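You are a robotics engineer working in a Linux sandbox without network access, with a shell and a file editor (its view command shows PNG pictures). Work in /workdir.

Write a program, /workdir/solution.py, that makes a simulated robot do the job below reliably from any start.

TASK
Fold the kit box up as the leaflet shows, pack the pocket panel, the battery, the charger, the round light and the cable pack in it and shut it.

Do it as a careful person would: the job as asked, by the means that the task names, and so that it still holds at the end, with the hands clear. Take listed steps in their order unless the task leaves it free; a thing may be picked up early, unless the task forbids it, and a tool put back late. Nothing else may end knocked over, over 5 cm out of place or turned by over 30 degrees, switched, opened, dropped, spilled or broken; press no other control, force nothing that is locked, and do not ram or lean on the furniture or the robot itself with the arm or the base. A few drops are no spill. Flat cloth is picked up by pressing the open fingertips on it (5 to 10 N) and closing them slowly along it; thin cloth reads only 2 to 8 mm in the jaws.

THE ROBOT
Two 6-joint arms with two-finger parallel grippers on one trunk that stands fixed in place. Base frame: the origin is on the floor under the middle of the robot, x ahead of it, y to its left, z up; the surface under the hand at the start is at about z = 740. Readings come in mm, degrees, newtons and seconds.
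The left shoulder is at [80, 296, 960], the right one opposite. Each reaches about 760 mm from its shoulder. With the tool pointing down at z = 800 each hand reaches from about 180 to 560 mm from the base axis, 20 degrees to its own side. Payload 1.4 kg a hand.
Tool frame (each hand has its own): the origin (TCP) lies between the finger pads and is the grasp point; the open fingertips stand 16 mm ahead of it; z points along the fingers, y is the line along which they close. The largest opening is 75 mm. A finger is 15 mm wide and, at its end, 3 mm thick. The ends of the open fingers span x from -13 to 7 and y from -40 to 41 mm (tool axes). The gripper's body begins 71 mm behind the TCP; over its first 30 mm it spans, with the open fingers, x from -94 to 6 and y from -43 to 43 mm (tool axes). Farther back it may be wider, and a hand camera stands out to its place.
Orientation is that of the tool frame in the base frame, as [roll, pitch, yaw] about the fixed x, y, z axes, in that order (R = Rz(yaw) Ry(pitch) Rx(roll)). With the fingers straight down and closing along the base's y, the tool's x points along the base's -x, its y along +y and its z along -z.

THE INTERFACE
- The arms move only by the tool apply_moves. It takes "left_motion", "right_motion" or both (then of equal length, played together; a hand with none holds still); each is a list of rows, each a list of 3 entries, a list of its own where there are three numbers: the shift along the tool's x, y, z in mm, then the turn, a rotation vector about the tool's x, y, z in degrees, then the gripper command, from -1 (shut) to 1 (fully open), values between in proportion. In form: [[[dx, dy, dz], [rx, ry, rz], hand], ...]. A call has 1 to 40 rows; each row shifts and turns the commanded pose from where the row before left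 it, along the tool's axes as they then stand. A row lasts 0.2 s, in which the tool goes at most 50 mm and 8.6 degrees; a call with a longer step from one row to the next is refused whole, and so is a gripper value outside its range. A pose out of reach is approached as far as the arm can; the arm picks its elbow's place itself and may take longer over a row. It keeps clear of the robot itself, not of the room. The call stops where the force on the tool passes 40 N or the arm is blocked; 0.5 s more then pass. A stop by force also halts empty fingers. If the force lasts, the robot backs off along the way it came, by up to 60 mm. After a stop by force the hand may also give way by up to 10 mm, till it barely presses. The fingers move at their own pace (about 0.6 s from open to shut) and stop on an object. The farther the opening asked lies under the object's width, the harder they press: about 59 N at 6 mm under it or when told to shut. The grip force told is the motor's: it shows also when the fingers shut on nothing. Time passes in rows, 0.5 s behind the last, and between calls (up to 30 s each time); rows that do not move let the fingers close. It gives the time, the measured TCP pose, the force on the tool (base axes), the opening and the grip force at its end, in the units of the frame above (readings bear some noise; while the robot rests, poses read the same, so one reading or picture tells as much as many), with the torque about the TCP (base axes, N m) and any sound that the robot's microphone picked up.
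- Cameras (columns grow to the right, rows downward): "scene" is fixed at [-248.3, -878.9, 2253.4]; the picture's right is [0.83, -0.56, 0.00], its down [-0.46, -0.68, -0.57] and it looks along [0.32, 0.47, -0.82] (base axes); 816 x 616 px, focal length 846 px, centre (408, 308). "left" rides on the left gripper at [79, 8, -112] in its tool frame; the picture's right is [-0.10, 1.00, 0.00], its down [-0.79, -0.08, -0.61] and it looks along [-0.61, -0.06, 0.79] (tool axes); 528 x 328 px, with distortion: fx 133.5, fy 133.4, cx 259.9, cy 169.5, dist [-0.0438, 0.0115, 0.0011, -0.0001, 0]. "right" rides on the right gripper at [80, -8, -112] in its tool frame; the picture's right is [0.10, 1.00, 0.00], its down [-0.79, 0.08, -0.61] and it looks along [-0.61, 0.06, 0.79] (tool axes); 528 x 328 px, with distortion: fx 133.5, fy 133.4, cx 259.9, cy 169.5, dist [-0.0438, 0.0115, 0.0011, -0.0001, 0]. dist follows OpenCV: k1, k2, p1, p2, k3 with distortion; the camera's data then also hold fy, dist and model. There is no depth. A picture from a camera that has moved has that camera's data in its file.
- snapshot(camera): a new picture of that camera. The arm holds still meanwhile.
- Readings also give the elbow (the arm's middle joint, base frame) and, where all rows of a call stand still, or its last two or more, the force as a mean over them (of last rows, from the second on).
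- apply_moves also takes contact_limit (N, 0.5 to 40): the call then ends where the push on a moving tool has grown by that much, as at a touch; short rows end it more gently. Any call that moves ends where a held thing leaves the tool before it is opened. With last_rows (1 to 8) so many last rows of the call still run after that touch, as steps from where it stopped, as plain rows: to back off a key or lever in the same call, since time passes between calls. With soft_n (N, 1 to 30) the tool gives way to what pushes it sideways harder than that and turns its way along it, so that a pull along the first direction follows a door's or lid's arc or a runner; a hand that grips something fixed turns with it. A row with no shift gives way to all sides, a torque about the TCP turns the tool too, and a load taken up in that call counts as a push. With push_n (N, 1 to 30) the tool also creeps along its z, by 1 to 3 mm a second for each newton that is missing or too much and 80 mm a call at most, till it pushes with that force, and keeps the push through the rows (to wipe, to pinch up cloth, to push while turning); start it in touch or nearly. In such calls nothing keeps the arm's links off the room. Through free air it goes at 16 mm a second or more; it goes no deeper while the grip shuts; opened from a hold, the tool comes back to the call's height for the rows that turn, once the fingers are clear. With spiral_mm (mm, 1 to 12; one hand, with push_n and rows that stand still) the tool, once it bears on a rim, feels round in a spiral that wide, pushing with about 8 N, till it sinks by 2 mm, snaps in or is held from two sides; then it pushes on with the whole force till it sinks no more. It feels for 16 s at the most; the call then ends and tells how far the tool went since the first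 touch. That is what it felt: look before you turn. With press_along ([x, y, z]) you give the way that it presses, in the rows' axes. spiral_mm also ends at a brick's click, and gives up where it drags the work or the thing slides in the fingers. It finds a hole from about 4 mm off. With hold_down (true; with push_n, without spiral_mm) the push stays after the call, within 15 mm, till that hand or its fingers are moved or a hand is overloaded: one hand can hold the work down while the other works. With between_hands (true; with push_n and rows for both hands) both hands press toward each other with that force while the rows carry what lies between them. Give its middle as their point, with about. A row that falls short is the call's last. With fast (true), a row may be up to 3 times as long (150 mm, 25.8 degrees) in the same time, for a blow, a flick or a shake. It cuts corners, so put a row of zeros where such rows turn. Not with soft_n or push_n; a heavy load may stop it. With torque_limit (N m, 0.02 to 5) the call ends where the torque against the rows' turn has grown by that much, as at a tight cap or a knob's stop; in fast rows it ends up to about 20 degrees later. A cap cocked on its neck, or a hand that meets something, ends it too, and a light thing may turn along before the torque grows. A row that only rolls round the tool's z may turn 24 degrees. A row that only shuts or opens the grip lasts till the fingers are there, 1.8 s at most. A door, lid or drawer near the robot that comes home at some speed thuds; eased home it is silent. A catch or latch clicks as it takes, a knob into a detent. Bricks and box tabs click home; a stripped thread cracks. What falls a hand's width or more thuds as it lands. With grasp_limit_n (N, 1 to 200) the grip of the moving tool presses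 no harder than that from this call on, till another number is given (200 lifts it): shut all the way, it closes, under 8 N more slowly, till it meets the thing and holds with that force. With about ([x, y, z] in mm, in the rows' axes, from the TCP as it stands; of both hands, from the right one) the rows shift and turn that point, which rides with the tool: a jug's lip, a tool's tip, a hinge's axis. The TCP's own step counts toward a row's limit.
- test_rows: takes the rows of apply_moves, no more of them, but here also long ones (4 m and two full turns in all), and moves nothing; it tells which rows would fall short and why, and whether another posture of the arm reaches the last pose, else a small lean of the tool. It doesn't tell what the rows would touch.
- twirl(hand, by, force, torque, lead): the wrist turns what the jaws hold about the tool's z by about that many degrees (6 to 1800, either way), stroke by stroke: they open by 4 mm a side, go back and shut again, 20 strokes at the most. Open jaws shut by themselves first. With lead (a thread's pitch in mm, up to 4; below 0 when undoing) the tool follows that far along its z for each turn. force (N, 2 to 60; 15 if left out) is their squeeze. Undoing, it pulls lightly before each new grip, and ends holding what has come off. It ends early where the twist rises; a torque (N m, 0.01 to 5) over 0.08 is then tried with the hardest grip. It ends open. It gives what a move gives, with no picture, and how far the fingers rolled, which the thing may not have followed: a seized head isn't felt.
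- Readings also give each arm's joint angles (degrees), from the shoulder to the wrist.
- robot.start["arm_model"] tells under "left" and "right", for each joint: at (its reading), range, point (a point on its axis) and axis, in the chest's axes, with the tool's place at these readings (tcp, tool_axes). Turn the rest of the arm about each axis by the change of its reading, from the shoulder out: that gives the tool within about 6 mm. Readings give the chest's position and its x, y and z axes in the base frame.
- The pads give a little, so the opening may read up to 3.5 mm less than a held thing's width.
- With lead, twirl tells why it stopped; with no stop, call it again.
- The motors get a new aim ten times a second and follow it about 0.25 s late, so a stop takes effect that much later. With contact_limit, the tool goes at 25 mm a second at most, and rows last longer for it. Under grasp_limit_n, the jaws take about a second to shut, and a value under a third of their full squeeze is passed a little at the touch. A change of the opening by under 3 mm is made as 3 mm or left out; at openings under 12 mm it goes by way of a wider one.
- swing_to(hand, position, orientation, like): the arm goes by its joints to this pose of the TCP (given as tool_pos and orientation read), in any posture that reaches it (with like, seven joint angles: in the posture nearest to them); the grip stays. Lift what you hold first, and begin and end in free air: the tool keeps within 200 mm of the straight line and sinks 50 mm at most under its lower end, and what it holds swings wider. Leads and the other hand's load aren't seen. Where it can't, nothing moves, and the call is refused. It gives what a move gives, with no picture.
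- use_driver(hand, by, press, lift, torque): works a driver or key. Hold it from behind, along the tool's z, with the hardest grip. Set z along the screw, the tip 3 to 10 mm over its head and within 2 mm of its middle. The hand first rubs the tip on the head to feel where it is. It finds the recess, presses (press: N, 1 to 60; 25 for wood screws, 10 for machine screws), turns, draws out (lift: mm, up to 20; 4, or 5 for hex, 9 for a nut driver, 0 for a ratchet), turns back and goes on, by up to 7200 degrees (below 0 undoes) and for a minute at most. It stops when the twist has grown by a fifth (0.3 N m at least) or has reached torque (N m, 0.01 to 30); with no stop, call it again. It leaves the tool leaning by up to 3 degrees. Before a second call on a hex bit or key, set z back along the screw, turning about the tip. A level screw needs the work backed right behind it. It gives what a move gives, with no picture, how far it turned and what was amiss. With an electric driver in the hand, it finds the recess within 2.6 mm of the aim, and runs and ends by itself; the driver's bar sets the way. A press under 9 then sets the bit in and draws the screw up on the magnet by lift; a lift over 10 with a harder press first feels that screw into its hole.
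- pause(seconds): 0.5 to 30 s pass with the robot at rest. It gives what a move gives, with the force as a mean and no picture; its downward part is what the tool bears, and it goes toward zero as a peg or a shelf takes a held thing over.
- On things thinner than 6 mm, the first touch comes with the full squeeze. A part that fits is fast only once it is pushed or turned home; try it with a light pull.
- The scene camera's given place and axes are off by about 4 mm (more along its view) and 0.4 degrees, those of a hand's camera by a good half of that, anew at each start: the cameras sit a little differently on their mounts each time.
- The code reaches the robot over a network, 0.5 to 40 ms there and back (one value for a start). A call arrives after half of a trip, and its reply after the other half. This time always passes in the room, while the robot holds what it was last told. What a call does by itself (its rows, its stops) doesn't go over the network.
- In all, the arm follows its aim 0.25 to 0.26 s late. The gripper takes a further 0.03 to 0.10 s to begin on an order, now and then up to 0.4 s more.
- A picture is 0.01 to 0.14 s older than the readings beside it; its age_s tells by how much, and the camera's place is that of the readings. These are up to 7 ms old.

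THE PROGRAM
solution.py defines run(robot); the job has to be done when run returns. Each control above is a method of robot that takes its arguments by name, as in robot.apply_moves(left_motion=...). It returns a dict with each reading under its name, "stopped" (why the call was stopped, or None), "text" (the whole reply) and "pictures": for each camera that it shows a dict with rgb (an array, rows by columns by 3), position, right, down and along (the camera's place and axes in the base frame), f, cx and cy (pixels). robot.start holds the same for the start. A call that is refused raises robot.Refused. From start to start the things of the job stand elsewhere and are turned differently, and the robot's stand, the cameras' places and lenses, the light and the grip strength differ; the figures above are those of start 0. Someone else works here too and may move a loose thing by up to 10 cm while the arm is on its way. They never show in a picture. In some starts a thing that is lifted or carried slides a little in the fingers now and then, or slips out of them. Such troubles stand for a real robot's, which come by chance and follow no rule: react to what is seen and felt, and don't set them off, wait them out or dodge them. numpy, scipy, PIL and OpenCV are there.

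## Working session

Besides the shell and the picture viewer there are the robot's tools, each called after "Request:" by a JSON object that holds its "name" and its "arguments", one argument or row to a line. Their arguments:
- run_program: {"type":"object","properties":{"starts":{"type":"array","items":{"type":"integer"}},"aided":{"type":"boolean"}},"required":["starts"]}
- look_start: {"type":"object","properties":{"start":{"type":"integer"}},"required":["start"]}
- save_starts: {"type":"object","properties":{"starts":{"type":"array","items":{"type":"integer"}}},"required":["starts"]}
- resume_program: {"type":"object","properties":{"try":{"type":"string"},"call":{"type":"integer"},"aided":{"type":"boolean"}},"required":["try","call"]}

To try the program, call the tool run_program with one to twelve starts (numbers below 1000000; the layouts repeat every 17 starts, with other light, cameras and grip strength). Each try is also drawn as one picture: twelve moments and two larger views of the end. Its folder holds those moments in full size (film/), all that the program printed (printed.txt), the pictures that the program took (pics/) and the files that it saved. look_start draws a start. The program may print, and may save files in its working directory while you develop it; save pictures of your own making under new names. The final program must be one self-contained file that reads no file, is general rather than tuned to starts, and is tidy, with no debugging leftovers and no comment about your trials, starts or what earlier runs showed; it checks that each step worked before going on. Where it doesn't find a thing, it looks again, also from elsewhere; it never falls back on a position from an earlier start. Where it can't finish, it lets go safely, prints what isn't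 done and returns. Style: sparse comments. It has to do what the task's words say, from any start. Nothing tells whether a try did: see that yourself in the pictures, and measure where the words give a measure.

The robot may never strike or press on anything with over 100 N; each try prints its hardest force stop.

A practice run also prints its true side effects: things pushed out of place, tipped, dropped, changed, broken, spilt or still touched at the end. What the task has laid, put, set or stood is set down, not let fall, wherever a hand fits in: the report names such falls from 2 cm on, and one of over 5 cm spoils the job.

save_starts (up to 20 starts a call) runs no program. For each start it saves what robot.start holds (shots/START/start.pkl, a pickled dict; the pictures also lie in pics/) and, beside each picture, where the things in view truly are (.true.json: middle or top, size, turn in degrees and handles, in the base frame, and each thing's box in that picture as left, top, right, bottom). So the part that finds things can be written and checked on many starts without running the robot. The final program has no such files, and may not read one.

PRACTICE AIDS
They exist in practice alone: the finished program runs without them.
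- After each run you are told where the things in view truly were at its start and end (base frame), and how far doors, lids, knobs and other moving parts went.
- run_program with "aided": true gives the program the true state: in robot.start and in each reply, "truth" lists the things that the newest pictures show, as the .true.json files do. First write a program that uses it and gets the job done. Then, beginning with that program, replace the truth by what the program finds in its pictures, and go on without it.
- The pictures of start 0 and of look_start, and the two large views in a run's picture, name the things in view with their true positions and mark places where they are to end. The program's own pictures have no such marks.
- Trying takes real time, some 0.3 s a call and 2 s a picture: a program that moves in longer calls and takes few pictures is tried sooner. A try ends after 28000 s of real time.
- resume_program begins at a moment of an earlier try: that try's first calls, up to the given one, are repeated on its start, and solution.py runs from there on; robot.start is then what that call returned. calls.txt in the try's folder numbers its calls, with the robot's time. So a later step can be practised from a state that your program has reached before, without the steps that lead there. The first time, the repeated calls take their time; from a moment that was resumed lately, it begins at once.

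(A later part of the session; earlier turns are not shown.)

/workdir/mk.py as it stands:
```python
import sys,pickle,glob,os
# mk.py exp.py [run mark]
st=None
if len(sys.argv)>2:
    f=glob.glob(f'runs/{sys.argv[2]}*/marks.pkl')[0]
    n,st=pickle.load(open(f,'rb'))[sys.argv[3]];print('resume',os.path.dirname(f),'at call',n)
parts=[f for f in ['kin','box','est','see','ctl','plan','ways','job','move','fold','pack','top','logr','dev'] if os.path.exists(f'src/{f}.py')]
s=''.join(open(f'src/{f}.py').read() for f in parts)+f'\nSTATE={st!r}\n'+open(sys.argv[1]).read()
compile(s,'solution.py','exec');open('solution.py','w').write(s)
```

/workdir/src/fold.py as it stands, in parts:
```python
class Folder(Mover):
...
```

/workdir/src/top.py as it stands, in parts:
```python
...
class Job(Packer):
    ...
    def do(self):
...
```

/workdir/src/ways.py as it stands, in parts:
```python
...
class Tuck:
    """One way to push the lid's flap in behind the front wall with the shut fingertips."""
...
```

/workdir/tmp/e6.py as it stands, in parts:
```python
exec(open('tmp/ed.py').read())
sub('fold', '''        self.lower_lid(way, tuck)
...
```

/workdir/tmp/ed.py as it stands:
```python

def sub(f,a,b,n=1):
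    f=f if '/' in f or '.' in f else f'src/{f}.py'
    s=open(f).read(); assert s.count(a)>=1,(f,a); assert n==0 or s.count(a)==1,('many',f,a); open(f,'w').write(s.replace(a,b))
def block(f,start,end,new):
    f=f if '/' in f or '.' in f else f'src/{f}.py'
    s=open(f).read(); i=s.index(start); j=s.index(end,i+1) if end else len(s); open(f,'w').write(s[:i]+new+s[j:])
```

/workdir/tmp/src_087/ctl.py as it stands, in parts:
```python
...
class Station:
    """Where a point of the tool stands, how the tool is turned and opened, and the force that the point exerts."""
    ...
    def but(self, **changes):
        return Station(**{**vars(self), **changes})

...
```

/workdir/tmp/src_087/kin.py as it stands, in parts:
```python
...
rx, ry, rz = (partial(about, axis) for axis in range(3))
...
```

```bash
cd /workdir && cat src/fold.py
```

```text
class Folder(Mover):
    def push_edge(self, way, *stations, step=8.0):
        miss = self.work(*stations, step=step)
        self.note('edge', miss)  # DEV
        if miss @ way.out < -12:
            raise Failed('the finger slipped over the edge')

    def feel_table(self, way):
        stations = list(map(way.above, (12, 4, 0)))
        for _ in range(3):
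            height = self.work(*stations, way.finger(0, 3, 0, -7, 2.5), step=14)[2] - 2.5
            self.note('down', round(way.floor + height, 1))  # DEV
            if self.arms.force(self.hand)[2] > 6:
                way.floor += height
                return
            way.floor, stations = way.floor + min(height, -1), []

    def pry(self, way):
        """Lift a flat panel's edge by friction; it stays higher after each stroke, till a finger fits under it."""
        self.feel_table(way)
        finger = way.finger
        biting = [finger(0, 3, 0, -8, 1.2)] * 2 + [finger(0, 0, 9.5, -down) for down in (9, 6, 3, 1)]
        for most, bite, rest in ((8, 9, 2), (16, way.BITE, 1.8 + way.SEAT / 10), (29, way.BITE, way.SEAT)):
            stroke = [way.pry(angle, bite) for angle in (2, 5, 8, 12, 16, 22, 29) if angle <= most]
            self.push_edge(way, *biting, *stroke)
            self.work(way.pry(0.7 * most, 8), finger(rest + 2, 0, 6), finger(rest, 0, 1), *[finger(rest, 5)] * 2)
            self.note('seat', self.lm)  # DEV
        self.work(finger(way.SEAT, 4, overlap=way.OVERLAP))

    def lift_edge(self, way):
        """Get the outer finger under a panel's edge and raise it half-way."""
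        for crease, angle in way.bent.items():
            self.world.expect(crease, angle, 10)
        if way.now:
            self.work(way.above(10), way.finger(0.75 * way.now, 6), way.finger(0.9 * way.now, 6, overlap=way.OVERLAP))
        else:
            self.pry(way)
        first = way.now or way.SEAT
        angles = [first, first] + [angle for angle in (15, 22, 30, 45) if angle > first]
        self.push_edge(way, *map(way.bend, angles), step=6)

    def fold_side(self, way):
        """Raise a side, and bend it so far over that it springs back to upright."""
        most, seconds = OVERFOLD[way.name[:4]]
        self.lift_edge(way)
        miss = self.work(*map(way.bend, (*np.linspace(max(55, way.now + 10), most - 12, 8), most)), step=10)
        self.note('over', miss)  # DEV
        station = way.bend(most)
        for _ in range(round(seconds / 1.5)):
            ahead = miss @ unit(station.force)
            push = np.clip(0.88 * np.linalg.norm(station.force) - 0.7 * ahead, 3, 14)
            station = station.but(force=unit(station.force) * push)
            miss = self.work(*[station] * 5)
            self.note('held', round(ahead, 1), station.force)  # DEV
        back, rest = [way.bend(most - by) for by in (6, 14, 24, 38)], set_after(most)
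        self.work(*[s.but(force=s.force * share) for s, share in zip(back, (0.4, 0.2, 0, 0))],
                  way.finger(rest, -8, opening=55), way.finger(rest - 25, -2, opening=60), step=10)
        self.world.expect(way.name, rest + 2, 6)
        for ear in way.moving[1:]:
            self.world.expect(ear, EAR_SPLAY, 3)

    def turn_in(self, way):
        rest = set_after(way.last)
        miss = self.work(way.astride(20), way.astride(0), step=12, hold_force=12)
        self.note('astride', miss)  # DEV
        if miss @ unit(way.up(way.now)) > 7:
            raise Failed('a finger came down on the card')
        self.work(*[way.grip(way.first, 0)] * 3, *[way.grip(a, 0) for a in np.linspace(way.first, way.last, 8)],
                  step=20, hold_force=14)
        self.note('turned', self.lm, self.arms.width(self.hand))  # DEV
        if self.arms.width(self.hand) < 0.8:
            raise Failed('the card is not between the fingers')
        self.arms.wait(OVERFOLD[way.name[:4]][1])
        self.work(*[way.grip(a, 0) for a in np.linspace(way.last, rest, 4)[1:]], *map(way.released, (0, 0, 0, 30)),
                  step=20, hold_force=12)
        self.world.expect(way.name, rest, 5)

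    def fold_front(self, way):
        """Raise the front wall, roll the inner wall over the ears, and press its tabs into their slots."""
        front, bent = way.bent['front'], way.bent['top'] + way.bent['inner']
        if front < 25:
            self.lift_edge(way)
            self.work(*[way.bend(angle) for angle in (55, 65, 75, 85, 95, 105)], step=12)
            self.note('up', self.lm)  # DEV
            self.work(way.finger(90, -10, 0, 1.5, 0, 40), way.finger(70, -6, opening=60), way.finger(45, 0, opening=60),
                      way.finger(45, 0, opening=60).raised(35), step=15)
            front, bent = 43, 12
        self.work(*way.behind(front, bent), step=15)
        self.note('behind')  # DEV
        for crease, angle in zip(way.CHAIN, (49, 48, 15)):
            self.world.expect(crease, angle, 15)
        self.work(*[way.roll(bent, 3.3, angle) for angle in np.linspace(front + 12, 90, 4)],
                  *map(way.roll, np.linspace(bent + 25, max(90, bent + 25), 4)), step=12)
        self.note('roll90', self.lm)  # DEV
        down = [way.roll(angle) for angle in (105, 120, 135, 148)]
        self.work(*[s.but(force=s.force * (1, 0, 1) - pull * EY) for s, pull in zip(down, (1, 2, 3, 3))], step=6)
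        self.note('roll148', self.lm)  # DEV
        self.work(way.clasp(8, 28, -10), *[way.pinch(8)] * 6, step=4)
        self.note('squeezed')  # DEV
        self.seat_tabs(way)
        self.finished.add('front')
        for name in ('front', 'top', 'inner', 'side+', 'side-', 'fear+', 'fear-'):
            self.world.expect(name, 89.5, 0)

    def seat_tabs(self, way):
        """Stroke the inner wall down in a light grip, then press on its top, till the tabs have clicked."""
        self.arms.heard, top = '', Station((way.hinge[0], 85, 57 + way.floor), way.R, 0)
        for _ in range(3):
            self.work(way.astride(15), *[way.astride(15)] * 2, step=15)
            self.work(*[way.pinch(15)] * 8, *[way.pinch(13, 24)] * 3, grasp_limit_n=8)
            self.note('stroked')  # DEV
            self.work(*[way.astride(10)] * 3, way.astride(72), *[top.raised(15)] * 2, top.raised(3), top,
                      *[top.but(force=-22 * EZ)] * 3, top, top.raised(15), step=15, hold_force=20, grasp_limit_n=200)
            self.note('pressed')  # DEV
            if 'click' in self.arms.heard:
                return
            self.work(*[way.astride(72)] * 3)
        raise Failed('the tabs did not click into their slots')

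    def lift_lip(self, way):
        self.world.expect(way.name, 12, 6)
        self.pry(way)

    def fold_back(self, way):
        """Bring the back wall upright; left alone, it sinks back half-way with the lid."""
        self.lift_edge(way)
        self.work(*map(way.bend, np.linspace(max(60, way.now + 10), 104, 4)), step=15)
        self.note('100', self.lm)  # DEV
        self.arms.wait(8)
        self.work(*[way.bend(angle).but(force=0 * EZ) for angle in (85, 70, 55)], way.leave(50, 10), way.leave(45, 20),
                  step=15)
        self.world.expect('back', 40, 5)
        self.world.expect('lid', 5, 5)

    def fold_lid(self, way):
        """Push the lid over till its wings are between the walls, tuck its flap in and press it level."""
        pusher, tucker, box = self.hand, OTHER[self.hand], self.world.box()
        tucks = [Tuck(*tuck) for tuck in product((-30, 0, 30), (-1, 1), (0, -15, 15, -30, 30))]
        stations = stack([stack(tuck.sketch()) for tuck in tucks]).within(box)
        costs = hardship(self.world, tucker, stations, self.leaflet)[0]
        tuck = tucks[np.argmin(costs.max(1) + [tuck.cost for tuck in tucks])]
        self.lower_lid(way)
        if not any(self.tuck_flap(way, tuck) for _ in range(4)):
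            raise Failed("the lid's flap does not go behind the front wall")
        box = self.world.box()
        self.move({tucker: [s.within(box) for s in (tuck.press(45), tuck.press(25, 1), tuck.press(0, 2))]}, 8)
        self.note('pressed', self.arms.miss(tucker))  # DEV
        if self.arms.miss(tucker)[2] > 5:
            raise Failed('the lid does not go down')
        self.move({tucker: [tuck.press(45).within(box)], pusher: [way.push(89, 82, gap=30).within(box)]})
        for name, angle, spread in (('back', 88, 2), ('lid', 92, 4), ('flap', 88, 3)):
            self.world.expect(name, angle, spread)

    def lower_lid(self, way):
        tucker, box = OTHER[self.hand], self.world.box()
        rising = [way.push(way.back + t * (90 - way.back), way.lid + t * 5, t * 4.5) for t in np.linspace(0, 1, 5)]
        miss = self.work(*rising, way.push(90, max(30, way.lid), 4.5), way.push(90, 50, 4),
                         way.push(90, 50, 4, drag=-2), hold_force=18)
        self.note('50', miss)  # DEV
        if miss[2] > 4.5:
            for wing in ('wing+', 'wing-'):
                self.world.expect(wing, 84, 6)
                self.finished.discard(wing)
            raise Failed('a wing of the lid is caught on a wall')
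        up, self.hold = self.hold.raised(8), None
        self.move({tucker: [up.raised(-8), up, up.but(place=up.place + 50 * box[:3, 1])]})

    def look_at_lid(self, angles, spreads, unsure, cameras):
        for name, angle, spread in zip(Rear.CHAIN, angles, spreads):
            self.world.expect(name, angle, spread)
        self.world.loosen(2.5, 0.6)
        self.look([[unsure]], cameras)
        return list(map(self.world.fold, Rear.CHAIN))

    def tuck_flap(self, way, tuck):
        """Bend the flap under the lid, lower both and let the flap spring out. True if it is then behind the wall."""
        pusher, tucker = self.hand, OTHER[self.hand]
        self.move({tucker: [tuck.push(90, 66, 60, gap=45).within(self.world.box())]}, 25)
        self.work(way.push(90, 60, 3.5, drag=1), way.push(90, 66, 3.5))
        seen = self.look_at_lid((90.5, 64, way.flap), (0.5, 3, 4), 'lid', (pusher, tucker))
        box, lag = self.world.box(), np.clip(66 - seen[1], -2, 6)
        self.move({tucker: [s.within(box) for s in (tuck.push(*seen, gap=12), tuck.push(*seen, 0.5))]}, 8)
        bending = [tuck.push(*step) for step in tuck.STEPS] + [tuck.push(87, 82, 98).raised(6)]
        lowering = [way.push(90, back + lid + lag - 89, 4, drag=force / 2.5) for back, lid, _, force in tuck.STEPS]
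        lowering.append(way.push(90, 80 + lag, 4.5))
        self.move({tucker: [s.within(box) for s in bending], pusher: [s.within(box) for s in lowering]}, 4)
        self.note('tucked', self.arms.miss(tucker), self.arms.miss(pusher))  # DEV
        if self.arms.miss(pusher)[2] > 3.5:
            return False
        free = tuck.push(88, 78, 90, gap=14)
        self.move({tucker: [s.within(box) for s in (free, free.raised(35), tuck.above())],
                   pusher: [way.push(89, 81 + lag, 5.5).within(box)] * 3})
        return self.look_at_lid((88, 83, 92), (1.5, 2.5, 3), 'flap', (pusher, tucker))[2] > 80
```

```bash
cd /workdir && cat src/ways.py
```

```text
def grid(xs, ys):
    return np.array([(x, y, CARD + 1) for x in xs for y in ys], float)


BASE_SPOTS = grid((-60, -30, 0, 30, 60), (-60, -30, 0, 30, 60))
LID_SPOTS = grid((-60, -30, 0, 30, 60), (-275, -250, -225, -200))
BLANK_SPOTS = grid((-60, 0, 60), (-240, -180, -120, -60, 0, 60, 120, 180))
WALL_SPOTS = np.array([(x, 87.5, 56.5) for x in (-70, -30, 0, 30, 70)])
# Folded card springs back by more than a third: how far each panel is bent over, and for how many seconds.
OVERFOLD = {'side': (148, 9), 'fear': (150, 3), 'bear': (160, 8), 'wing': (158, 8), 'flap': (116, 8)}
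# Bending a side over leaves its ears turned outward.
EAR_SPLAY = -12
LID_CREASES = 'back', 'lid'


def set_after(angle):
    return 0.63 * (angle - 12)


class Lift:
    """One way to raise a panel that lies on the table: places on its outer face, and a finger that pushes there."""
    TILT, YIELD, BITE = 7, 18, 11
    SEAT, OVERLAP = 10, 5.5  # the angle that prying leaves, and how far the fingertip then goes under the edge
    LENGTH, CHAIN, held = None, None, ()

    def __init__(self, world, name, along, flip, lean=0):
        parent, point, self.axis, outline = PANELS[name]
        self.name, self.flip, self.cost = name, flip, abs(lean) / 4
        self.out = np.cross(EZ, self.axis)
        self.hinge = point + along * abs(self.axis)
        reach = (outline - point[:2]) @ self.out[:2]
        self.length = self.LENGTH or reach.max()
        self.bent = {crease: world.fold(crease) for crease in self.CHAIN or [name]}
        self.edge = apply(posed(**self.bent)[[*self.bent][-1]], self.hinge + self.length * self.out) - self.hinge
        self.now = atan2d(self.edge[2], self.edge @ self.out) * (self.edge[2] > 7)
        self.width = np.ptp(outline[reach < 0.1] @ self.axis[:2])
        upright = np.array([-flip * self.axis, flip * self.out, -EZ]).T
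        self.R = rot(-self.TILT * self.axis) @ rot(lean * self.out) @ upright
        self.floor = 0.0
        self.spots = BASE_SPOTS if parent == 'base' else LID_SPOTS
        self.spot_costs = np.square((self.spots - self.hinge) @ self.axis / 50)
        self.moving = [*self.bent] + [other for other in CREASES if PANELS[other][0] in self.bent]
        self.tag = f'{self.hinge[:2]} flip {self.flip} lean {lean}'  # DEV

    def place(self, angle, radius):
        return self.hinge + rot(self.axis * angle) @ (radius * self.out - CARD / 2 * EZ) + self.floor * EZ

    def torque(self, bend):
        """N mm with which the crease resists at so many degrees past its set."""
        return self.width * np.clip(bend / (self.YIELD + 0.6 * max(self.now - self.SEAT, 0)), 0, 1) * 1.62

    def finger(self, angle, beyond=0.0, inward=0.0, onward=0.0, overlap=0.0, opening=75):
        """The outer finger's inner face, so far beyond the panel's edge."""
        force = rot(self.axis * angle) @ (onward * EZ - inward * self.out)
        point = TIP + (0, self.flip * opening / 2, -overlap)
        return Station(self.place(angle, self.length + beyond), self.R, opening, force, point)

    def above(self, height):
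        return self.finger(0.75 * self.now, 3 + height * np.tan(np.radians(self.TILT))).raised(height)

    def pry(self, angle, inward):
        return self.finger(angle, 0, inward, min(self.torque(angle) / self.length, 5.5))

    def bend(self, angle):
        """The panel's edge rides on the finger's face, and later the finger's tip on the panel's face."""
        overlap, opening = np.interp(angle, (self.SEAT, 70), (self.OVERLAP, 12)), np.interp(angle, (45, 80), (75, 30))
        torque = self.torque(angle - max(self.SEAT, self.now)) * np.interp(angle, (60, 130), (1, 0.85))
        torque += np.interp(angle, (136, 148), (0, 280))  # a side's ears meet the blank
        if angle + self.TILT >= 90:
            return self.finger(angle, -overlap, 0, torque / (self.length - overlap), 0, opening)
        return self.finger(angle, 0, np.interp(angle, (30, 80), (6.5, 0)), torque / self.length, overlap, opening)

    def sketch(self):
        return [self.above(25), self.above(0), self.pry(self.now, self.BITE), self.bend(22), self.bend(45),
                self.bend(90), *self.ending()]

    def ending(self):
        return [self.bend(OVERFOLD[self.name[:4]][0])]

    def swept(self):
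        return [{self.name: angle} for angle in (60, 90, 115, OVERFOLD[self.name[:4]][0])]


class Roll(Lift):
    """Raises the front wall, and with the inner finger rolls the inner wall down behind it."""
    SEAT, YIELD, BITE, LENGTH, CHAIN = 3.2, 30, 8.5, 111.5, ('front', 'top', 'inner')

    def __init__(self, *way):
        super().__init__(*way)
        self.moving += ['fear+', 'fear-']

    def place(self, angle, radius):
        return super().place(angle, radius - np.interp(angle, (10, 30), (0, 3.5)))

    def pry(self, angle, inward):
        return super().pry(angle, inward * np.interp(angle, (6, 20), (1, 0.7)))

    def roll(self, angle, force=7.0, front=90):
        """The inner finger's tip on the inner wall, which is bent by this angle from the front wall."""
        top = min(0.55 * angle, angle / 4 + 45)
        inner = posed(front=front, top=top, inner=angle - top)['inner']
        place = apply(inner, (self.hinge[0], 190, 0))
        opening = 93 - place[1] + np.interp(angle, (110, 135), (18, 0)) if angle >= 90 and front == 90 else 62
        R = rx(np.interp(angle, (15, 60, 110, 150), (0, 14, 14, 7))) @ self.R
        edge = opening / 2 + np.interp(angle, (60, 100), (3, 0))
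        return Station(place, R, opening, inner[:3, 2] * force, TIP - EY * self.flip * edge)

    def behind(self, front, angle):
        """Stations that take the inner finger over the half-raised wall and up to its outer face."""
        touch = self.roll(angle, 0, front - 10)
        over = touch.but(place=touch.place * (1, 1, 0) + (0, 30, 125))
        return [over, touch.but(place=touch.place + (0, 30, 15)), touch]

    def sketch(self):
        if self.bent['front'] < 25:
            return super().sketch() + self.behind(43, 12)[:1]
        return self.behind(self.bent['front'], self.bent['top'] + self.bent['inner']) + self.ending()

    def clasp(self, height, opening, lift=0.0):
        """The outer finger against the front wall."""
        return Station((self.hinge[0], 93, height + self.floor), rx(self.TILT) @ self.R, opening, lift * EZ,
                       TIP + EY * self.flip * opening / 2)

    def pinch(self, height, down=0.0):
        return self.clasp(height, 10, -down).but(opening=0)

    def astride(self, height):
        return self.clasp(height, 10).but(opening=34)

    def ending(self):
        return [self.roll(30), self.roll(90), self.roll(130), self.clasp(8, 28)]

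    def swept(self):
        return [dict(front=90, top=angle, inner=angle) for angle in (30, 45, 60)]


class Lip(Lift):
    """Bends the flap's edge up just enough for a finger to get under the lid."""

    def sketch(self):
        return [self.above(25), self.above(0), self.pry(0, self.BITE), self.pry(28, self.BITE)]

    def swept(self):
        return [{self.name: 45}]


class Rear(Lift):
    """Raises the back wall and the lid together, from under the flap."""
    YIELD, OVERLAP, LENGTH, CHAIN = 30, 9, 271.7, (*LID_CREASES, 'flap')

    def __init__(self, *way):
        super().__init__(*way)
        self.length = np.linalg.norm(self.edge)

    def bend(self, angle):
        """The finger leans in under the edge, then draws outward so that the lid stays straight."""
        onward, inward = self.torque(angle) / 225, np.interp(angle, (5, 15, 45), (2, 1, -1))
        overlap = np.interp(angle - self.now, (2, 27, 100), (self.OVERLAP, 62, 72))
        tilt = np.interp(angle, (5, 20, 45, 85), (self.TILT, 50, 50, 30))
        beyond, overlap = (-overlap, 0) if angle + tilt >= 90 else (0, overlap)
        return self.finger(angle, beyond, inward, onward, overlap).but(R=rx(tilt - self.TILT) @ self.R)

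    def leave(self, angle, beyond):
        return self.finger(angle, beyond).but(R=self.bend(angle).R)

    def sketch(self):
        return [self.above(45), self.above(0), *map(self.bend, (22, 45, 70, 104)), self.leave(45, 20)]

    def swept(self):
        return [dict(back=90, lid=25)]


class Shut:
    """One way to push the lid over with the shut fingertips, near its crease."""
    name, moving, RADIUS = 'lid', ['back', 'lid', 'flap', 'wing+', 'wing-'], 40
    held = ['front', 'top', 'inner', 'fear+', 'fear-']
    spots = WALL_SPOTS

    def __init__(self, world, along, flip, lean):
        self.back, self.lid, self.flap = map(world.fold, Rear.CHAIN)
        self.along, self.cost = along, abs(lean) / 10
        self.R = ry(lean) @ rz(90 + 90 * flip) @ DOWN
        self.spot_costs = np.square((self.spots[:, 0] - along) / 40)
        self.tag = f'{along} flip {flip} lean {lean}'  # DEV

    def push(self, back, lid, force=0.0, gap=0.0, drag=0.0):
        T = posed(back=back, lid=lid)['lid']
        R = rx(np.interp(back + lid, (45, 100, 170), (75, 40, 10))) @ self.R
        return Station(apply(T, (self.along, -144.5 - self.RADIUS, -2 - gap)), R, 0, T[:3, :3] @ (0, -drag, force))

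    def sketch(self):
        return [self.push(self.back, self.lid, gap=20), self.push(70, self.lid, 3), self.push(90, 40, 4),
                self.push(90, 90, 8)]

    def swept(self):
        return [dict(back=90, lid=lid) for lid in (30, 40, max(49, self.lid + 8))]


class Tuck:
    """One way to push the lid's flap in behind the front wall with the shut fingertips."""
    # The angles of back wall, lid and flap, and the force on the flap.
    STEPS = (89.5, 68, 80, 2), (87.5, 70, 97, 3.4), (86, 72, 113, 4.7), (86, 77, 113, 4.7), (86, 81.5, 113, 4.7)

    def __init__(self, along, flip, lean):
        self.along, self.cost = along, abs(lean) / 10 + abs(along) / 30
        self.R = rx(-55) @ ry(lean) @ rz(90 + 90 * flip) @ DOWN

    def push(self, back, lid, flap, force=0.0, gap=0.0):
        T = posed(back=back, lid=lid, flap=flap)['flap']
        return Station(apply(T, (self.along, -347.5, -2 - gap)), self.R, 0, force * rx(-back - lid) @ EY)

    def above(self):
        """From here a flap that has stayed outside the wall shows against the table."""
        return Station((self.along, 62, 107), rx(50) @ self.R, 0)

    def press(self, height, force=0.0):
        return Station((self.along, 62, 57 + height), rx(25) @ self.R, 0, -force * EZ)

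    def sketch(self):
        return [self.push(90, 66, 60, gap=45), self.push(88, 68, 113, 5), self.push(88, 79, 113, 5),
                self.above(), self.press(45), self.press(0, 5)]


class Twist:
    """One way to take an ear from above and turn it in with the wrist, all the way or as a first stroke."""
    spots, held = BLANK_SPOTS, ()

    def __init__(self, world, name, now, flip, lean, skew, last):
        self.world, self.name, self.flip, self.lean = world, name, flip, lean
        self.now, self.first, self.last, self.final = now, now + skew, last, OVERFOLD[name[:4]][0]
        self.sx, self.sy = np.sign(PANELS[name][1][:2])
        self.moving, self.cost = [name, PANELS[name][0]], abs(lean) / 10 + skew / 10 + 4 * (last < self.final)
        self.spot_costs = shortfall(np.linalg.norm(self.spots - PANELS[name][1], axis=1), 220)
        self.tag = f'flip {flip} lean {lean} skew {skew} last {last}'  # DEV

    def grip(self, angle, opening):
        out = rz(self.sx * self.sy * angle) @ EY * self.sy
        R = np.array([self.flip * out, self.flip * np.cross(out, EZ), -EZ]).T @ ry(self.lean)
        return Station((self.sx * 101.5, self.sy * 88.3, 39) + out * (36 + 3 * self.flip), R, opening)

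    def up(self, angle):
        return EZ

    def astride(self, height):
        outward = EX * self.sx * 45 * cosd(self.world.fold(self.moving[1]))
        return self.grip(self.first, 40).but(place=self.grip(self.now, 0).place + outward + height * EZ)

    def released(self, height):
        grip = self.grip(set_after(self.last), 36)
        return grip.but(place=grip.place + height * self.up(set_after(self.last)))

    def sketch(self):
        second = []
        if self.last < self.final:
            second = Twist(self.world, self.name, set_after(self.last), -self.flip, -self.lean, 15, self.final).sketch()
        turning = [self.grip(angle, 10) for angle in np.linspace(self.first, self.last, 3 if second else 6)]
        return [self.astride(35), self.astride(0), *turning, self.released(30), *second[1:8:3]]

    def swept(self):
        return [{self.name: angle} for angle in (60, 90, 120, 150)]


class Turn(Twist):
    """One way to take a wing or the flap of the raised lid by its upper edge and turn it in."""
    spots = np.vstack([BASE_SPOTS[::2], WALL_SPOTS])

    def __init__(self, world, name, flip, lean, skew):
        super().__init__(world, name, world.fold(name), flip, lean, skew, OVERFOLD[name[:4]][0])
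        self.raised = {crease: world.fold(crease) for crease in LID_CREASES}
        self.moving = [name, 'lid', 'flap']
        self.spot, across = ((20 * flip, -337), EX) if name == 'flap' else ((self.sx * 130, -281), self.sx * EX)
        self.R = np.array([flip * across, flip * np.cross(EY, across), EY]).T @ ry(lean)

    def panel(self, angle):
        return posed(**self.raised, **{self.name: angle})[self.name]

    def grip(self, angle, opening):
        return Station((*self.spot, CARD / 2), self.R, opening).within(self.panel(angle))

    def up(self, angle):
        return -1.5 * self.panel(angle)[:3, 1]

    def astride(self, height):
        return self.grip(self.first, 50).but(place=self.grip(self.now, 0).place + height * self.up(self.now))


# x, y and the direction of its width for each item in the box as the robot faces it, with room for the fingers.
SLOTS = {'pocket panel': (29, -34, 90), 'battery': (-58, -33, 0), 'charger': (56, 35, 0),
         'round light': (-54, 39, 0), 'cable pack': (3, 35, 0)}


def slot(world, name):
    x, y, yaw = SLOTS[name]
    return frame(rz(180 * (world.box()[1, 1] < 0)), (0, -2, CARD)) @ frame(rz(yaw), (x, y, 0))


class Grip:
    """One way to hold an item."""

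    def __init__(self, world, name, around, lean):
        width, length, _ = ITEMS[name]
        self.slot, self.lean, self.width = slot(world, name), lean, length if around % 180 else width
        self.station = Station((0, 0, 4.5 + abs(lean) / 8), rz(around + 90) @ ry(lean) @ DOWN, 75)
        self.cost = abs(lean) / 9 + (self.width - width) / 15

    def sketch(self):
        return [self.station.but(opening=self.width + 4).raised(by).within(self.slot) for by in (0, 30, 70)]


def ways_for(world, name):
    flips, leans = (-1, 1), (0, -12, 12)
    if name in ITEMS:
        width, length, _ = ITEMS[name]
        arounds = range(0, 360, 30 if width == length else 90 if length < 62 else 180)
        return [Grip(world, name, *way) for way in product(arounds, (*leans, -24, 24))]
    if name == 'front':
        return [Roll(world, name, *way) for way in product((-15, 0, 15), flips)]
    if name == 'lip':
        return [Lip(world, 'flap', *way) for way in product((-50, -25, 0, 25, 50), flips, leans)]
    if name == 'back':
        return [Rear(world, name, *way) for way in product((-30, 0, 30), flips, (*leans, -24, 24))]
    if name == 'lid':
        return [Shut(world, *way) for way in product((-30, 0, 30), flips, (0, -15, 15, -30, 30))]
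    if 'ear' in name:
        lasts = [OVERFOLD[name[:4]][0]] + [last for last in (120, 80) if set_after(last) > world.fold(name) + 15]
        clear_of_wall = (1, 0), (1, -12), (1, -22), (-1, 0), (-1, -12), (-1, 12), (-1, 22)
        return [Twist(world, name, world.fold(name), *grip, *way)
                for grip, *way in product(clear_of_wall, (0, 15), lasts)]
    if name == 'flap':
        return [Turn(world, name, *way) for way in product(flips, (0, -15, 15, -30, 30), (0, 20))]
    if 'wing' in name:
        return [Turn(world, name, -1, *way) for way in product((14, 22), (0, 15, 30))]
    return [Lift(world, name, *way) for way in product((-70, -35, 0, 35, 70), flips, leans)]
```

```bash
cd /workdir && cat src/job.py src/move.py src/dev.py src/logr.py
```

```text
HOLD_FORCE = 24.0
HOLD_TURNS, HOLD_TILTS = leanings((0, 15, 30, 42))
# Joints of the left arm for looking around; the right arm's are mirrored.
VIEWS = [(-25, 10, 100, 70, 0, 0), (-25, 5, 125, 30, 0, 0), (-20, 15, 115, 45, 15, -50), (5, 10, 110, 60, -20, -70),
         (0, 10, 110, 55, 15, 60), (25, 10, 100, 55, 0, 0)]
FAR_VIEWS = [(yaw, 40, 70, 55, 0, roll) for yaw, roll in ((-20, 0), (5, -40), (30, 0), (5, 40))]
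ASIDE = (72, 0, 100, 70, 0, -80)


def mirrored(q):
    return {'left': np.array(q, float), 'right': np.multiply(q, (-1.0, 1, 1, 1, -1, -1))}


def nearer_hand(pose):
    return HANDS[int(pose[1, 3] < 0)]


def item_points(name):
    corners = item_outline(name)
    rim = np.vstack(np.linspace(corners, np.roll(corners, 1, 0), 32 // len(corners), False))
    return np.vstack([rim * scale + EZ * ITEMS[name][2] * level for scale, level in ((1, 0.1), (1, 1), (0.5, 1))])


class Worker:
    """Keeps track of what is on the table; one hand works on the box while the other holds it down."""

    def __init__(self, robot):
        self.world = World()
        self.arms = Arms(robot, self.world)
        self.leaflet, self.items, self.table_colours = np.zeros((0, 3)), {}, {}
        self.table_top = self.hand = self.hold = None
        self.finished, self.laid, self.tried = set(), set(), Counter()

    def things(self, without=()):
        items = [apply(T, item_points(name)) for name, T in self.items.items() if name not in without]
        return np.vstack([self.leaflet, *items])

    def obstacles(self, without=(), **folds):
        packed = [apply(self.world.box() @ slot(self.world, name), item_points(name))
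                  for name in ITEMS if name in self.finished and name not in without]
        return np.vstack([self.things(without), card_points(self.world, without, **folds), *packed])

    def travel(self, goals, load=None):
        """Take the hands through free air to stations or joint angles. load: points that ride with the working hand."""
        arms = self.arms
        stations = {h: goal for h, goal in goals.items() if isinstance(goal, Station)}
        ends = {**goals, **{h: self.world.joints_for(h, s.pose()) for h, s in stations.items()}}
        openings = {**arms.opening, **{h: s.opening for h, s in stations.items()}}
        if min(slack(q) for q in ends.values()) < -1:
            raise Failed('a place is out of reach')
        widths = {**openings, **({} if load is None else {self.hand: arms.width(self.hand)})}
        starts = {h: arms.commanded(h) for h in HANDS}
        routes, room = find_routes(self.world, starts, ends, widths, self.obstacles(), {self.hand: load})
        if not arms.swing(routes, openings, np.interp(room, (5, 40), (18, 50 if load is None else 30))):
            raise Failed('an arm was held up on its way')

    def move(self, paths, step=12.0, **options):
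        if not self.arms.move(paths, step, **options):
            raise Failed('a hand was held up')

    def take_view(self, view):
        """Bring the hands to a view, or to rest where it has no room for them."""
        points, goals = self.obstacles(), mirrored(view)
        for hand in HANDS:
            if len(points) and room_around(body(self.world, hand, goals[hand], 75), points) <= 25:
                goals[hand] = REST[hand]
        self.travel(goals)

    def look_around(self, views):
        pictures = []
        for view in (*views, ASIDE):
            with suppress(Failed):
                self.take_view(view)
            pictures += map(self.arms.picture, ['scene'] if view == ASIDE else HANDS)
        return pictures[-1:] + pictures[:-1]

    def survey(self):
        for _ in range(3):
            pictures = self.look_around(VIEWS)
            world = calibrate(pictures)
            if not world:
                continue
            self.table_colours = {c: table_colour(world, [p for p in pictures if p.camera == c]) for c in CAMERAS}
            self.table_top, leaflet = find_surroundings(world, pictures, self.table_colours)
            if leaflet is not None:
                self.world = self.arms.world = world
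                self.leaflet, world.table_edge = leaflet, MAP[self.table_top][:, 0].min()
                return self.find_items(pictures, ITEMS)
        raise Failed('the flat box or the leaflet is not to be seen')

    def find_items(self, pictures, names):
        for name in names:
            pose = find_item(self.world, pictures, self.table_colours, name, self.table_top)
            if pose is not None:
                self.items[name] = pose

    def look(self, unsure=(), cameras=HANDS):
        """Bring the box's pose and folds up to date. Gives how far the box lies from where it was thought to."""
        before, pictures = self.world.box(), list(map(self.arms.picture, cameras))
        self.world.update(pictures, unsure)
        self.note('look', self.world.counts, est=True)  # DEV
        shift, turn = gap(before, self.world.box())
        return shift + 3 * turn

    def approach(self, stations):
        """Take the hands to stations given in the box's frame, or else to rest, and see where the box is."""
        self.travel({**REST, **{hand: s.within(self.world.box()) for hand, s in stations.items()}})
        if self.look() > 15:
            raise Failed('the box has moved')

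    def choose(self, name):
        """The best plan for a fold: its cost, hand, way's number and way, and a station that holds the box down."""
        ways = ways_for(self.world, name)
        box, spots = self.world.box(), ways[0].spots
        stations = stack([stack(way.sketch()) for way in ways]).within(box)
        holds = Station(spots[:, None, None] + np.outer((0, 70), EZ), HOLD_TURNS[:, None], 0,
                        np.outer((-HOLD_FORCE, 0), EZ)).within(box)
        standing, best = self.obstacles(ways[0].moving), (np.inf,)
        swept = [self.obstacles(ways[0].held, **folds) for folds in [{}] + ways[0].swept()]
        swept = np.unique(np.vstack(swept), axis=0)
        for hand in HANDS:
            costs, balls = hardship(self.world, hand, stations, standing)
            costs = costs.max(1) + [way.cost + 1.5 * self.tried[way.name, hand, i] for i, way in enumerate(ways)]
            if costs.min() > min(best[0], 50):
                continue
            held, hold_balls = hardship(self.world, OTHER[hand], holds, swept)
            held = held.max(-1) + (HOLD_TILTS / 30) ** 4 + shortfall(holds.place[..., 0, 0] - self.world.table_edge, 80)
            for i in np.argsort(costs)[:10]:
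                least = costs[i] + held + ways[i].spot_costs[:, None]
                for spot, turn in zip(*np.unravel_index(np.argsort(least, None)[:1500], least.shape)):
                    if least[spot, turn] > best[0] - 0.2:
                        break
                    room = room_between(hold_balls[spot, turn, :, None], balls[i]).min()
                    total = least[spot, turn] + 2 * shortfall(room, 45)
                    if total < best[0]:
                        best = total, hand, i, ways[i], Station(spots[spot], HOLD_TURNS[turn], 0)
                        ways[i].more = np.array([costs[i], held[spot, turn], HOLD_TILTS[turn], *spots[spot, :2]])  # DEV
        return best

    def prepare(self, plan):
        """Bring one hand to the start of its way and hold the box down with the other."""
        _, self.hand, number, way, hold = plan
        print('PLAN', way.name, self.hand, way.tag, 'cost', round(plan[0], 1), way.more)  # DEV
        self.tried[way.name, self.hand, number] += 1
        holder = OTHER[self.hand]
        self.approach({self.hand: way.sketch()[0], holder: hold.raised(70)})
        hold = hold.within(self.world.box())
        self.move({holder: [*map(hold.raised, (12, 4, 0, -3)), hold.raised(-3).but(force=-5 * EZ)]}, step=25)
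        self.hold = hold.but(place=apply(self.arms.pose(holder), TIP))
        self.note('hold', self.hold.place - hold.place)  # DEV
        if not -5.5 < (self.hold.place - hold.place)[2] < 9:
            raise Failed('the holding hand does not bear on the card')
        return way

    def work(self, *stations, step=8.0, hold_force=HOLD_FORCE, **options):
        """Pass stations given in the box's frame. Gives how far off the last one the tool ends."""
        box = self.world.box()
        paths = {self.hand: [s.within(box) for s in stations]}
        if self.hold:
            paths[OTHER[self.hand]] = [self.hold.but(force=(*-0.8 * s.force[:2], -hold_force))
                                       for s in paths[self.hand]]
        self.move(paths, step, yielding=True, **options)
        self.lm = self.arms.miss(self.hand) @ box[:3, :3]  # DEV
        return self.arms.miss(self.hand) @ box[:3, :3]

    def withdraw(self, height=75):
        """Ease off and lift both hands clear of the walls."""
        paths = {}
        for hand in HANDS:
            aim = self.arms.aim(hand)
            rise = max(TABLE + height - aim.place[2], 0)
            while rise > 0 and slack(self.world.joints_for(hand, aim.raised(rise).pose())) < 0:
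                rise = max(rise - 5, 0)
            paths[hand] = [aim.raised(0), aim.raised(rise / 8), aim.raised(rise)]
        self.hold = None
        self.world.loosen(3, 1, 1)
        self.move(paths, step=25)

    def let_go(self):
        """After a mishap: stop pressing where the hands now stand, loosen their grip and lift them."""
        for _ in range(3):
            paths = {}
            for hand in HANDS:
                T, width = self.arms.pose(hand), self.arms.width(hand)
                grips = width > self.arms.opening[hand] + 1
                paths[hand] = [Station(apply(T, TIP), T[:3, :3], min(width + 20 * grips, 75))] * 3
            try:
                self.move(paths, grasp_limit_n=200)
                return self.withdraw(85)
            except Failed:
                self.arms.wait(0.5)


AWKWARD = 5.0


class Mover(Worker):
    """Shifts the box on the table to where the hands can work on it."""

    def choose_touches(self, goal):
        """For each hand a station on the flat blank, such that both can drag it to the goal."""
        touches = Station(BLANK_SPOTS[:, None, None] + np.outer((0, 70), EZ), HOLD_TURNS[:, None], 0)
        ends, options = (self.world.box(), goal), []
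        for hand in HANDS:
            costs, balls = zip(*[hardship(self.world, hand, touches.within(T), self.things()) for T in ends])
            costs, balls = np.max(costs, (0, 3)) + np.square(HOLD_TILTS / 30), np.concatenate(balls, 2)
            options.append([(costs[i, j], balls[i, j], Station(spot, HOLD_TURNS[j], 0))
                            for i, spot in enumerate(BLANK_SPOTS) for j in np.argsort(costs[i])[:6]])
        pairs = [(a[0] + b[0] + shortfall(np.linalg.norm(a[2].place - b[2].place), 250), a, b)
                 for a, b in product(*options)]
        best = (45, None)
        for cost, a, b in sorted(pairs, key=lambda pair: pair[0]):
            if cost < best[0]:
                cost += 2 * shortfall(room_between(a[1], b[1]).min(), 45)
                best = min(best, (cost, dict(zip(HANDS, (a[2], b[2])))), key=lambda pair: pair[0])
        if not best[1]:
            raise Failed('the hands find no room to shift the box')
        print('TOUCH', round(best[0]), *[s.place[:2] for s in best[1].values()])  # DEV
        return best[1]

    def slide(self, goal):
        """Drag the flat blank under the shut fingertips of both hands."""
        touches, paths = self.choose_touches(goal), {}
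        self.approach({hand: s.raised(70) for hand, s in touches.items()})
        box = self.world.box()
        self.move({hand: [s.within(box) for s in (touch.raised(10), touch, touch.but(force=-6 * EZ))]
                   for hand, touch in touches.items()})
        for hand, touch in touches.items():
            touch = touch.but(place=touch.place + self.arms.miss(hand) @ box[:3, :3])
            way = touch.within(goal).place - touch.within(box).place
            force = 4.5 * way / max(np.linalg.norm(way), 10) - 7 * EZ
            paths[hand] = [touch.within(between(box, goal, t)).but(force=force) for t in np.linspace(0, 1, 5)]
        self.move(paths, 8)
        self.note('slid', *[self.arms.miss(h).round() for h in HANDS], *[self.arms.force(h).round() for h in HANDS])  # DEV
        self.world.put_box(between(box, goal, 0.7))
        self.world.loosen(12, 4)

    def tow(self, goal, walls):
        """Move the box by one of these raised walls."""
        grips, extra, plans = [], [], []
        for wall, along, flip, lean in product(walls, (-45, 0, 45), (-1, 1), (0, -15, 15, -30, 30)):
            grips.append(Station(PANELS[wall][1] + (0, along, 26), rz(90 * flip) @ ry(lean) @ DOWN, 36))
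            extra.append(abs(lean) / 10 + along / 60)
        stations = stack([stack([grip, grip.raised(50)]) for grip in grips])
        for hand in HANDS:
            costs = [hardship(self.world, hand, stations.within(T), self.with_box_at(T).obstacles(walls))[0]
                     for T in (self.world.box(), goal)]
            costs = extra + np.max(costs, (0, 2))
            plans.append((costs.min(), hand, costs.argmin()))
        cost, self.hand, best = min(plans)
        grip, shut = grips[best], grips[best].but(opening=0)
        print('TOUCH', round(cost), self.hand, grip.place)  # DEV
        if cost > 45:
            raise Failed('the hands find no room to shift the box')
        self.approach({self.hand: grip.raised(50)})
        if self.work(grip.raised(30), grip, step=12)[2] > 7:
            raise Failed('a finger came down on the wall')
        way = inv(self.world.box()) @ goal
        self.work(*[shut] * 5, *[shut.within(between(np.eye(4), way, t)) for t in (0.3, 0.7, 1, 1, 1, 1)],
                  *[grip.within(way)] * 4, step=12)
        self.note('slid', self.arms.miss(self.hand))  # DEV
        self.world.put_box(goal)
        self.world.loosen(6, 3)

    def with_box_at(self, pose):
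        trial = copy(self)
        trial.world = deepcopy(self.world)
        trial.world.put_box(pose)
        return trial

    def free_places(self):
        """Poses to which the box can be slid without meeting anything, and where the table bears it."""
        box, things = self.world.box(), cKDTree(self.things())
        facing = np.sign(box[1, 1])
        x, y, yaw = np.mgrid[250:461:14, -70:211:20, -32:33:8].reshape(3, -1)
        poses = frame(rz(yaw + 90 - 90 * facing), np.c_[x, facing * y, 0 * x + TABLE])
        rim = np.vstack([apply(T, RIMS[name]) for name, T in panel_poses(self.world.x[World.FOLDS]).items()])

        def room(T):
            points = apply(T, rim)
            to_trunk = (points[rim[:, 2] > 40, 0] - 162).min(initial=20)
            return min(things.query(points, distance_upper_bound=20)[0].min(), to_trunk)

        least = min(room(box) - 1, 6)
        return [T for T in poses if apply(T, [(0, 0, 0), (0, -230, 0)])[:, 0].min() > self.world.table_edge + 65
                and room(T) > 12 and all(room(between(box, T, t)) > least for t in (0.15, 0.35, 0.55, 0.8))]

    def costs_at(self, world, name, poses):
        """What the easiest way to do a step costs at each of these poses of the box."""
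        ways = [way for way in ways_for(world, name) if way.cost < (6 if isinstance(way, Twist) else 3)]
        sketches, costs = stack([stack(way.sketch()) for way in ways]), []
        hands = [nearer_hand(self.items[name])] if name in self.items else HANDS
        for first in range(0, len(poses), 25):
            stations = stack([sketches.within(T) for T in poses[first:first + 25]])
            hard = np.max([hardship(world, hand, stations, self.things())[0] for hand in hands], 3)
            costs.append((hard + [way.cost for way in ways]).min((0, 2)))
        return np.concatenate(costs)

    def good_places(self, stages):
        """Poses of the box, in the order of how far the hands get there with the steps of these stages."""
        world, poses = deepcopy(self.world), self.free_places()
        merit = np.array([-np.dot(gap(world.box(), T), (0.01, 0.04)) for T in poses])
        alive = np.arange(len(poses))
        for stage in stages:
            worst = np.zeros(len(alive))
            for name in stage if len(alive) else ():
                costs = self.costs_at(world, name, [poses[i] for i in alive])
                merit[alive] += np.interp(costs, (0, 2 * AWKWARD, 50), (14, 4, 0)) * (0.4 if name in ITEMS else 1)
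                worst = np.maximum(worst, costs)
            for name in set(stage) & set(CREASES):
                world.expect(name, {'back': 45, 'flap': 62}.get(name, 90), 1)
                for ear in ('fear', 'bear') if 'side' in name else ():
                    world.expect(ear + name[-1], EAR_SPLAY, 1)
            alive = alive[worst < 1.5 * AWKWARD]
            alive = alive[np.argsort(-merit[alive])[:120]]
        return [poses[i] for i in np.argsort(-merit)]

    def relocate(self, stages, cost_of, cost):
        """Shift the box to where the next step costs less and many later ones are easy. False if it is best left."""
        cost, goal = min(cost - 2, 45), None
        for pose in [T for T in self.good_places(stages) if apart(T, self.world.box(), 8, 3)][:12]:
            cost, goal = min((cost, goal), (cost_of(self.with_box_at(pose)), pose), key=lambda pair: pair[0])
            if goal is pose and cost < 0.8 * AWKWARD:
                break
        if goal is None:
            return False
        print('PLACE', round(cost), np.r_[goal[:2, 3], atan2d(goal[1, 0], goal[0, 0])].round())  # DEV
        if walls := [name for name in ('side+', 'side-') if self.world.fold(name) > 75]:
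            self.tow(goal, walls)
        else:
            self.slide(goal)
        self.withdraw()
        self.look(cameras=CAMERAS)
        return True


import base64, zlib, traceback
def _note(j, tag, *more, est=False):
    r = j.arms.robot; a = j.arms; w = j.world; extra = ''
    if est:
        extra = f"| est {w.x[World.BOX][[0, 1, 5]]} " + ' '.join(f"{n}={w.fold(n):.0f}~{np.sqrt(w.P[68 + i, 68 + i]):.0f}" for i, n in enumerate(CREASES) if abs(w.fold(n)) > 1.5)
    elif j.hand: extra = f"F {a.force(j.hand) @ w.box()[:3, :3]} w{a.width(j.hand):.0f}"
    print(f"{a.reply['clock']:.0f}s", tag, *more, r.state(), extra, *[f'[{k}]' for k in ('click', 'thud', 'crack') if k in a.reply['text']])
Worker.note = _note
Top = globals().get('Job', globals().get('Packer', Folder))
class Dev(Top):
    def __init__(s, robot):
        super().__init__(robot); s.r = robot; s.marks = {}
        if STATE:
            d = pickle.loads(zlib.decompress(base64.b64decode(STATE)))
            un = lambda v: Station(**v['ST']) if isinstance(v, dict) and 'ST' in v else v
            s.world.x, s.world.P, s.arms.command, s.arms.opening, s.arms.settled, robot.n = d[:6]
            if len(s.world.x) == 83: s.world.x = np.delete(s.world.x, 68); s.world.P = np.delete(np.delete(s.world.P, 68, 0), 68, 1)
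            s.arms.station = {h: un(v) for h, v in d[6].items()}; s.world.table_edge = MAP[d[7]['table_top']][:, 0].min()
            vars(s).update({k: un(v) for k, v in d[7].items()})
    def mark(s, name):
        en = lambda v: {'ST': vars(v)} if isinstance(v, Station) else v
        d = (s.world.x, s.world.P, s.arms.command, s.arms.opening, s.arms.settled, s.r.n, {h: en(v) for h, v in s.arms.station.items()},
             {k: en(v) for k, v in vars(s).items() if k not in ('world', 'arms', 'r', 'marks')})
        s.marks[name] = (s.r.n, base64.b64encode(zlib.compress(pickle.dumps(d))).decode())
        print('MARK', name, s.r.n)
    def survey(s):
        if s.table_top is None: super().survey()
    def truebox(s):
        b = s.r.truth['kit box']; return np.array([*b['centre'][:2], 0, 0, 0, wrap(b['yaw'] + 180)])
    def truecal(s):
        w = s.world
        s.travel(REST)
        w.reset(World.BOX, s.truebox(), [.3, .3, 0, 0, 0, .3])
        s.look('scene')
        c = apply(w.box(), (0, -75, 0))
        for side, pitch, roll, z in [(0, 0, 0, 130), (25, -20, 80, 90), (0, -30, -80, 90), (30, 10, -60, 60), (-15, 0, 70, 60), (0, -35, 0, 60)]:
            goals = {}
            for h in HANDS:
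                k = SIDE[h]; p = c + w.box()[:3, 1] * np.sign(w.box()[1, 1]) * k * 170 + (0, 0, z)
                q = ik(h, frame(rz(atan2d(p[1] - 300 * k, p[0] - 60)) @ ry(pitch) @ rx(-k * side) @ rz(-k * roll) @ DOWN, p))
                if slack(q) > 5: goals[h] = q
            if goals: s.travel(goals); print([w.absorb(s.arms.picture(h)) for h in goals], end=' ')
        s.mark('cal')
    def snap(s, *cams):
        for c in cams or ('scene', 'left', 'right'): s.arms.picture(c)
def run(robot):
    import sys; keep = sys.stdout; sys.stdout = open('out.txt', 'w')
    robot = Logged(robot); d = Dev(robot)
    try: main(d)
    except Failed as e: print('FAILED', e, [f.name for f in traceback.extract_tb(e.__traceback__)][2:])
    except Exception: print(traceback.format_exc()[-700:])
    finally: robot.save(); pickle.dump(d.marks, open('marks.pkl', 'wb')); sys.stdout.close(); sys.stdout = keep


import pickle, time
np.set_printoptions(precision=1, suppress=True, linewidth=200)
wrap = lambda a: (a + 180) % 360 - 180
class Logged:
    def __init__(s, robot):
        s.r = robot; s.start = robot.start; s.Refused = robot.Refused
        s.log = [('start', {}, s.strip(robot.start))]; s.n = 0; s.t0 = time.time()
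        s.truth = {t['name']: t for t in robot.start.get('truth', [])}; s.fresh = set(s.truth)
    def strip(s, r):
        r = dict(r); r['pictures'] = {k: {a: b for a, b in v.items() if a != 'rgb'} for k, v in r.get('pictures', {}).items()}
        return r
    def __getattr__(s, name):
        def f(**kw):
            r = getattr(s.r, name)(**kw); s.n += 1
            s.log.append((name, kw, s.strip(r)))
            s.fresh = set()
            for t in r.get('truth', []): s.truth[t['name']] = t; s.fresh.add(t['name'])
            return r
        return f
    def save(s):
        pickle.dump(s.log, open('log.pkl', 'wb')); print('real', round(time.time() - s.t0), 'cpu', round(time.process_time()), 'MB', __import__('resource').getrusage(0).ru_maxrss // 1000)
    def state(s):
        if not s.truth: return ''
        b = s.truth['kit box']
        return f"#{s.n} b{b['centre'][0]:.0f},{b['centre'][1]:.0f},{wrap(b['yaw'] + 180):.0f}{' TILT%d' % b['tilt'] if b['tilt'] else ''} " + ' '.join(''.join(w[0] for w in n.split()[2:]).replace('bw','BW').replace('fw','FW') + f"={s.truth[n]['now']:.0f}" for n in sorted(s.truth) if 'now' in s.truth[n] and s.changed(n))
    def item(s, n):
        t = s.truth.get(n) if n in s.fresh else None
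        return f"true {t['centre']} {t['yaw']}{' TILT%d' % t['tilt'] if t['tilt'] else ''}" if t else ''
    told = {}
    def changed(s, n):
        if abs(s.truth[n]['now'] - s.told.get(n, 0)) < 1.3: return False
        s.told[n] = s.truth[n]['now']; return True
```

```bash
cd /workdir && cp -r src tmp/src_pre095 && cat > exp/tuck3.py <<'E'
OFF = np.array([0, 16, 4.])
_push = Tuck.push
def push(s, *a, **k):
    st = _push(s, *a, **k); return st.but(place=st.place + OFF)
Tuck.push = push
_tf = Folder.tuck_flap
def tf(s, *a):
    r = _tf(s, *a); OFF[:] = 0; print('TUCK', r); return r
Folder.tuck_flap = tf
def main(d):
    d.do()
E
python3 - <<'E'
exec(open('tmp/ed.py').read())
sub('ways', "Station((self.along, 62, 107), rx(50) @ self.R, 0)", "Station((self.along, 67, 107), rx(44) @ self.R, 0)")
E
python3 mk.py exp/tuck3.py 084_start134 "cable pack"
```

```text
resume runs/084_start134 at call 299
```

Request:
{"name": "resume_program", "arguments": {
  "try": "084_start134",
  "call": 299,
  "aided": true
}}

```text
start 134: the program ran to its end; ended at 905 s after 33 calls; force stops 0; side effects: none; picture: runs/095_start134/film.png
truly, at the start (base frame, mm): kit box middle [354.0, 116.0, 741.0], turned -160.0 degrees; pocket panel middle [488.0, -419.0, 748.0], turned -6.0 degrees; kit box inside top [354.0, 114.0, 743.0], turned -160.0 degrees; battery middle [263.0, -311.0, 749.0], turned -91.0 degrees; charger middle [535.0, 372.0, 749.0], turned 143.0 degrees; round light middle [242.0, 524.0, 749.0], turned -114.0 degrees; cable pack middle [245.0, 368.0, 749.0], turned -149.0 degrees; kit box wall top middle [303.0, 255.0, 741.0], turned to -0.0 degrees (shut 90.0, open 0.0); kit box inner wall middle [293.0, 283.0, 741.0], turned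 to -0.0 degrees (shut 90.0, open 0.0); kit box front wall middle [313.0, 227.0, 741.0], turned to -0.0 degrees (shut 90.0, open 0.0); kit box right front ear middle [193.0, 183.0, 741.0], turned to -0.0 degrees (shut 90.0, open 0.0); kit box left front ear middle [434.0, 270.0, 741.0], turned to -0.0 degrees (shut 90.0, open 0.0); kit box right side middle [233.0, 72.0, 741.0], turned to 0.0 degrees (shut 90.0, open 0.0); kit box left side middle [474.0, 160.0, 741.0], turned to 0.0 degrees (shut 90.0, open 0.0); kit box right lid wing middle [323.0, -145.0, 741.0], turned to 0.0 degrees (shut 90.0, open 0.0); kit box lid flap middle [470.0, -203.0, 741.0], turned to 0.0 degrees (shut 90.0, open 0.0)
truly, at the end (base frame, mm): kit box inside top [368.0, 5.0, 743.0], turned -165.0 degrees; kit box wall top middle [344.0, 92.0, 795.0], turned to 85.4 degrees (shut 90.0, open 0.0); kit box right back ear middle [321.0, -98.0, 768.0], turned to 89.5 degrees (shut 90.0, open 0.0); kit box front wall middle [343.0, 95.0, 768.0], turned to 89.5 degrees (shut 90.0, open 0.0); kit box inner wall middle [345.0, 88.0, 769.0], turned to 93.8 degrees (shut 90.0, open 0.0); kit box lid flap middle [346.0, 84.0, 773.0], turned to 87.6 degrees (shut 90.0, open 0.0); kit box back wall middle [392.0, -83.0, 768.0], turned to 87.6 degrees (shut 90.0, open 0.0); kit box right lid wing middle [276.0, -22.0, 774.0], turned to 92.2 degrees (shut 90.0, open 0.0); kit box right side middle [269.0, -20.0, 768.0], turned to 89.7 degrees (shut 90.0, open 0.0); kit box lid middle [369.0, -1.0, 795.0], turned to 92.1 degrees (shut 90.0, open 0.0); kit box left side middle [466.0, 33.0, 768.0], turned to 89.3 degrees (shut 90.0, open 0.0)
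truly, parts that move: kit box wall top turns from 90 (shut) to 0 (open) degrees: -0 at the start, -0 to 85.4 on the way, 85.4 at the end; kit box inner wall turns from 90 (shut) to 0 (open) degrees: -0 at the start, -0 to 93.9 on the way, 93.8 at the end; kit box front wall turns from 90 (shut) to 0 (open) degrees: -0 at the start, -0 to 90.5 on the way, 89.5 at the end; kit box right front ear turns from 90 (shut) to 0 (open) degrees: -0 at the start, -0 to 89.6 on the way, 89.6 at the end; kit box left front ear turns from 90 (shut) to 0 (open) degrees: -0 at the start, -0 to -0 on the way, -0 at the end; kit box right side turns from 90 (shut) to 0 (open) degrees: 0 at the start, 0 to 89.7 on the way, 89.7 at the end; kit box left side turns from 90 (shut) to 0 (open) degrees: 0 at the start, 0 to 89.3 on the way, 89.3 at the end; kit box right lid wing turns from 90 (shut) to 0 (open) degrees: 0 at the start, 0 to 92.8 on the way, 92.2 at the end
```

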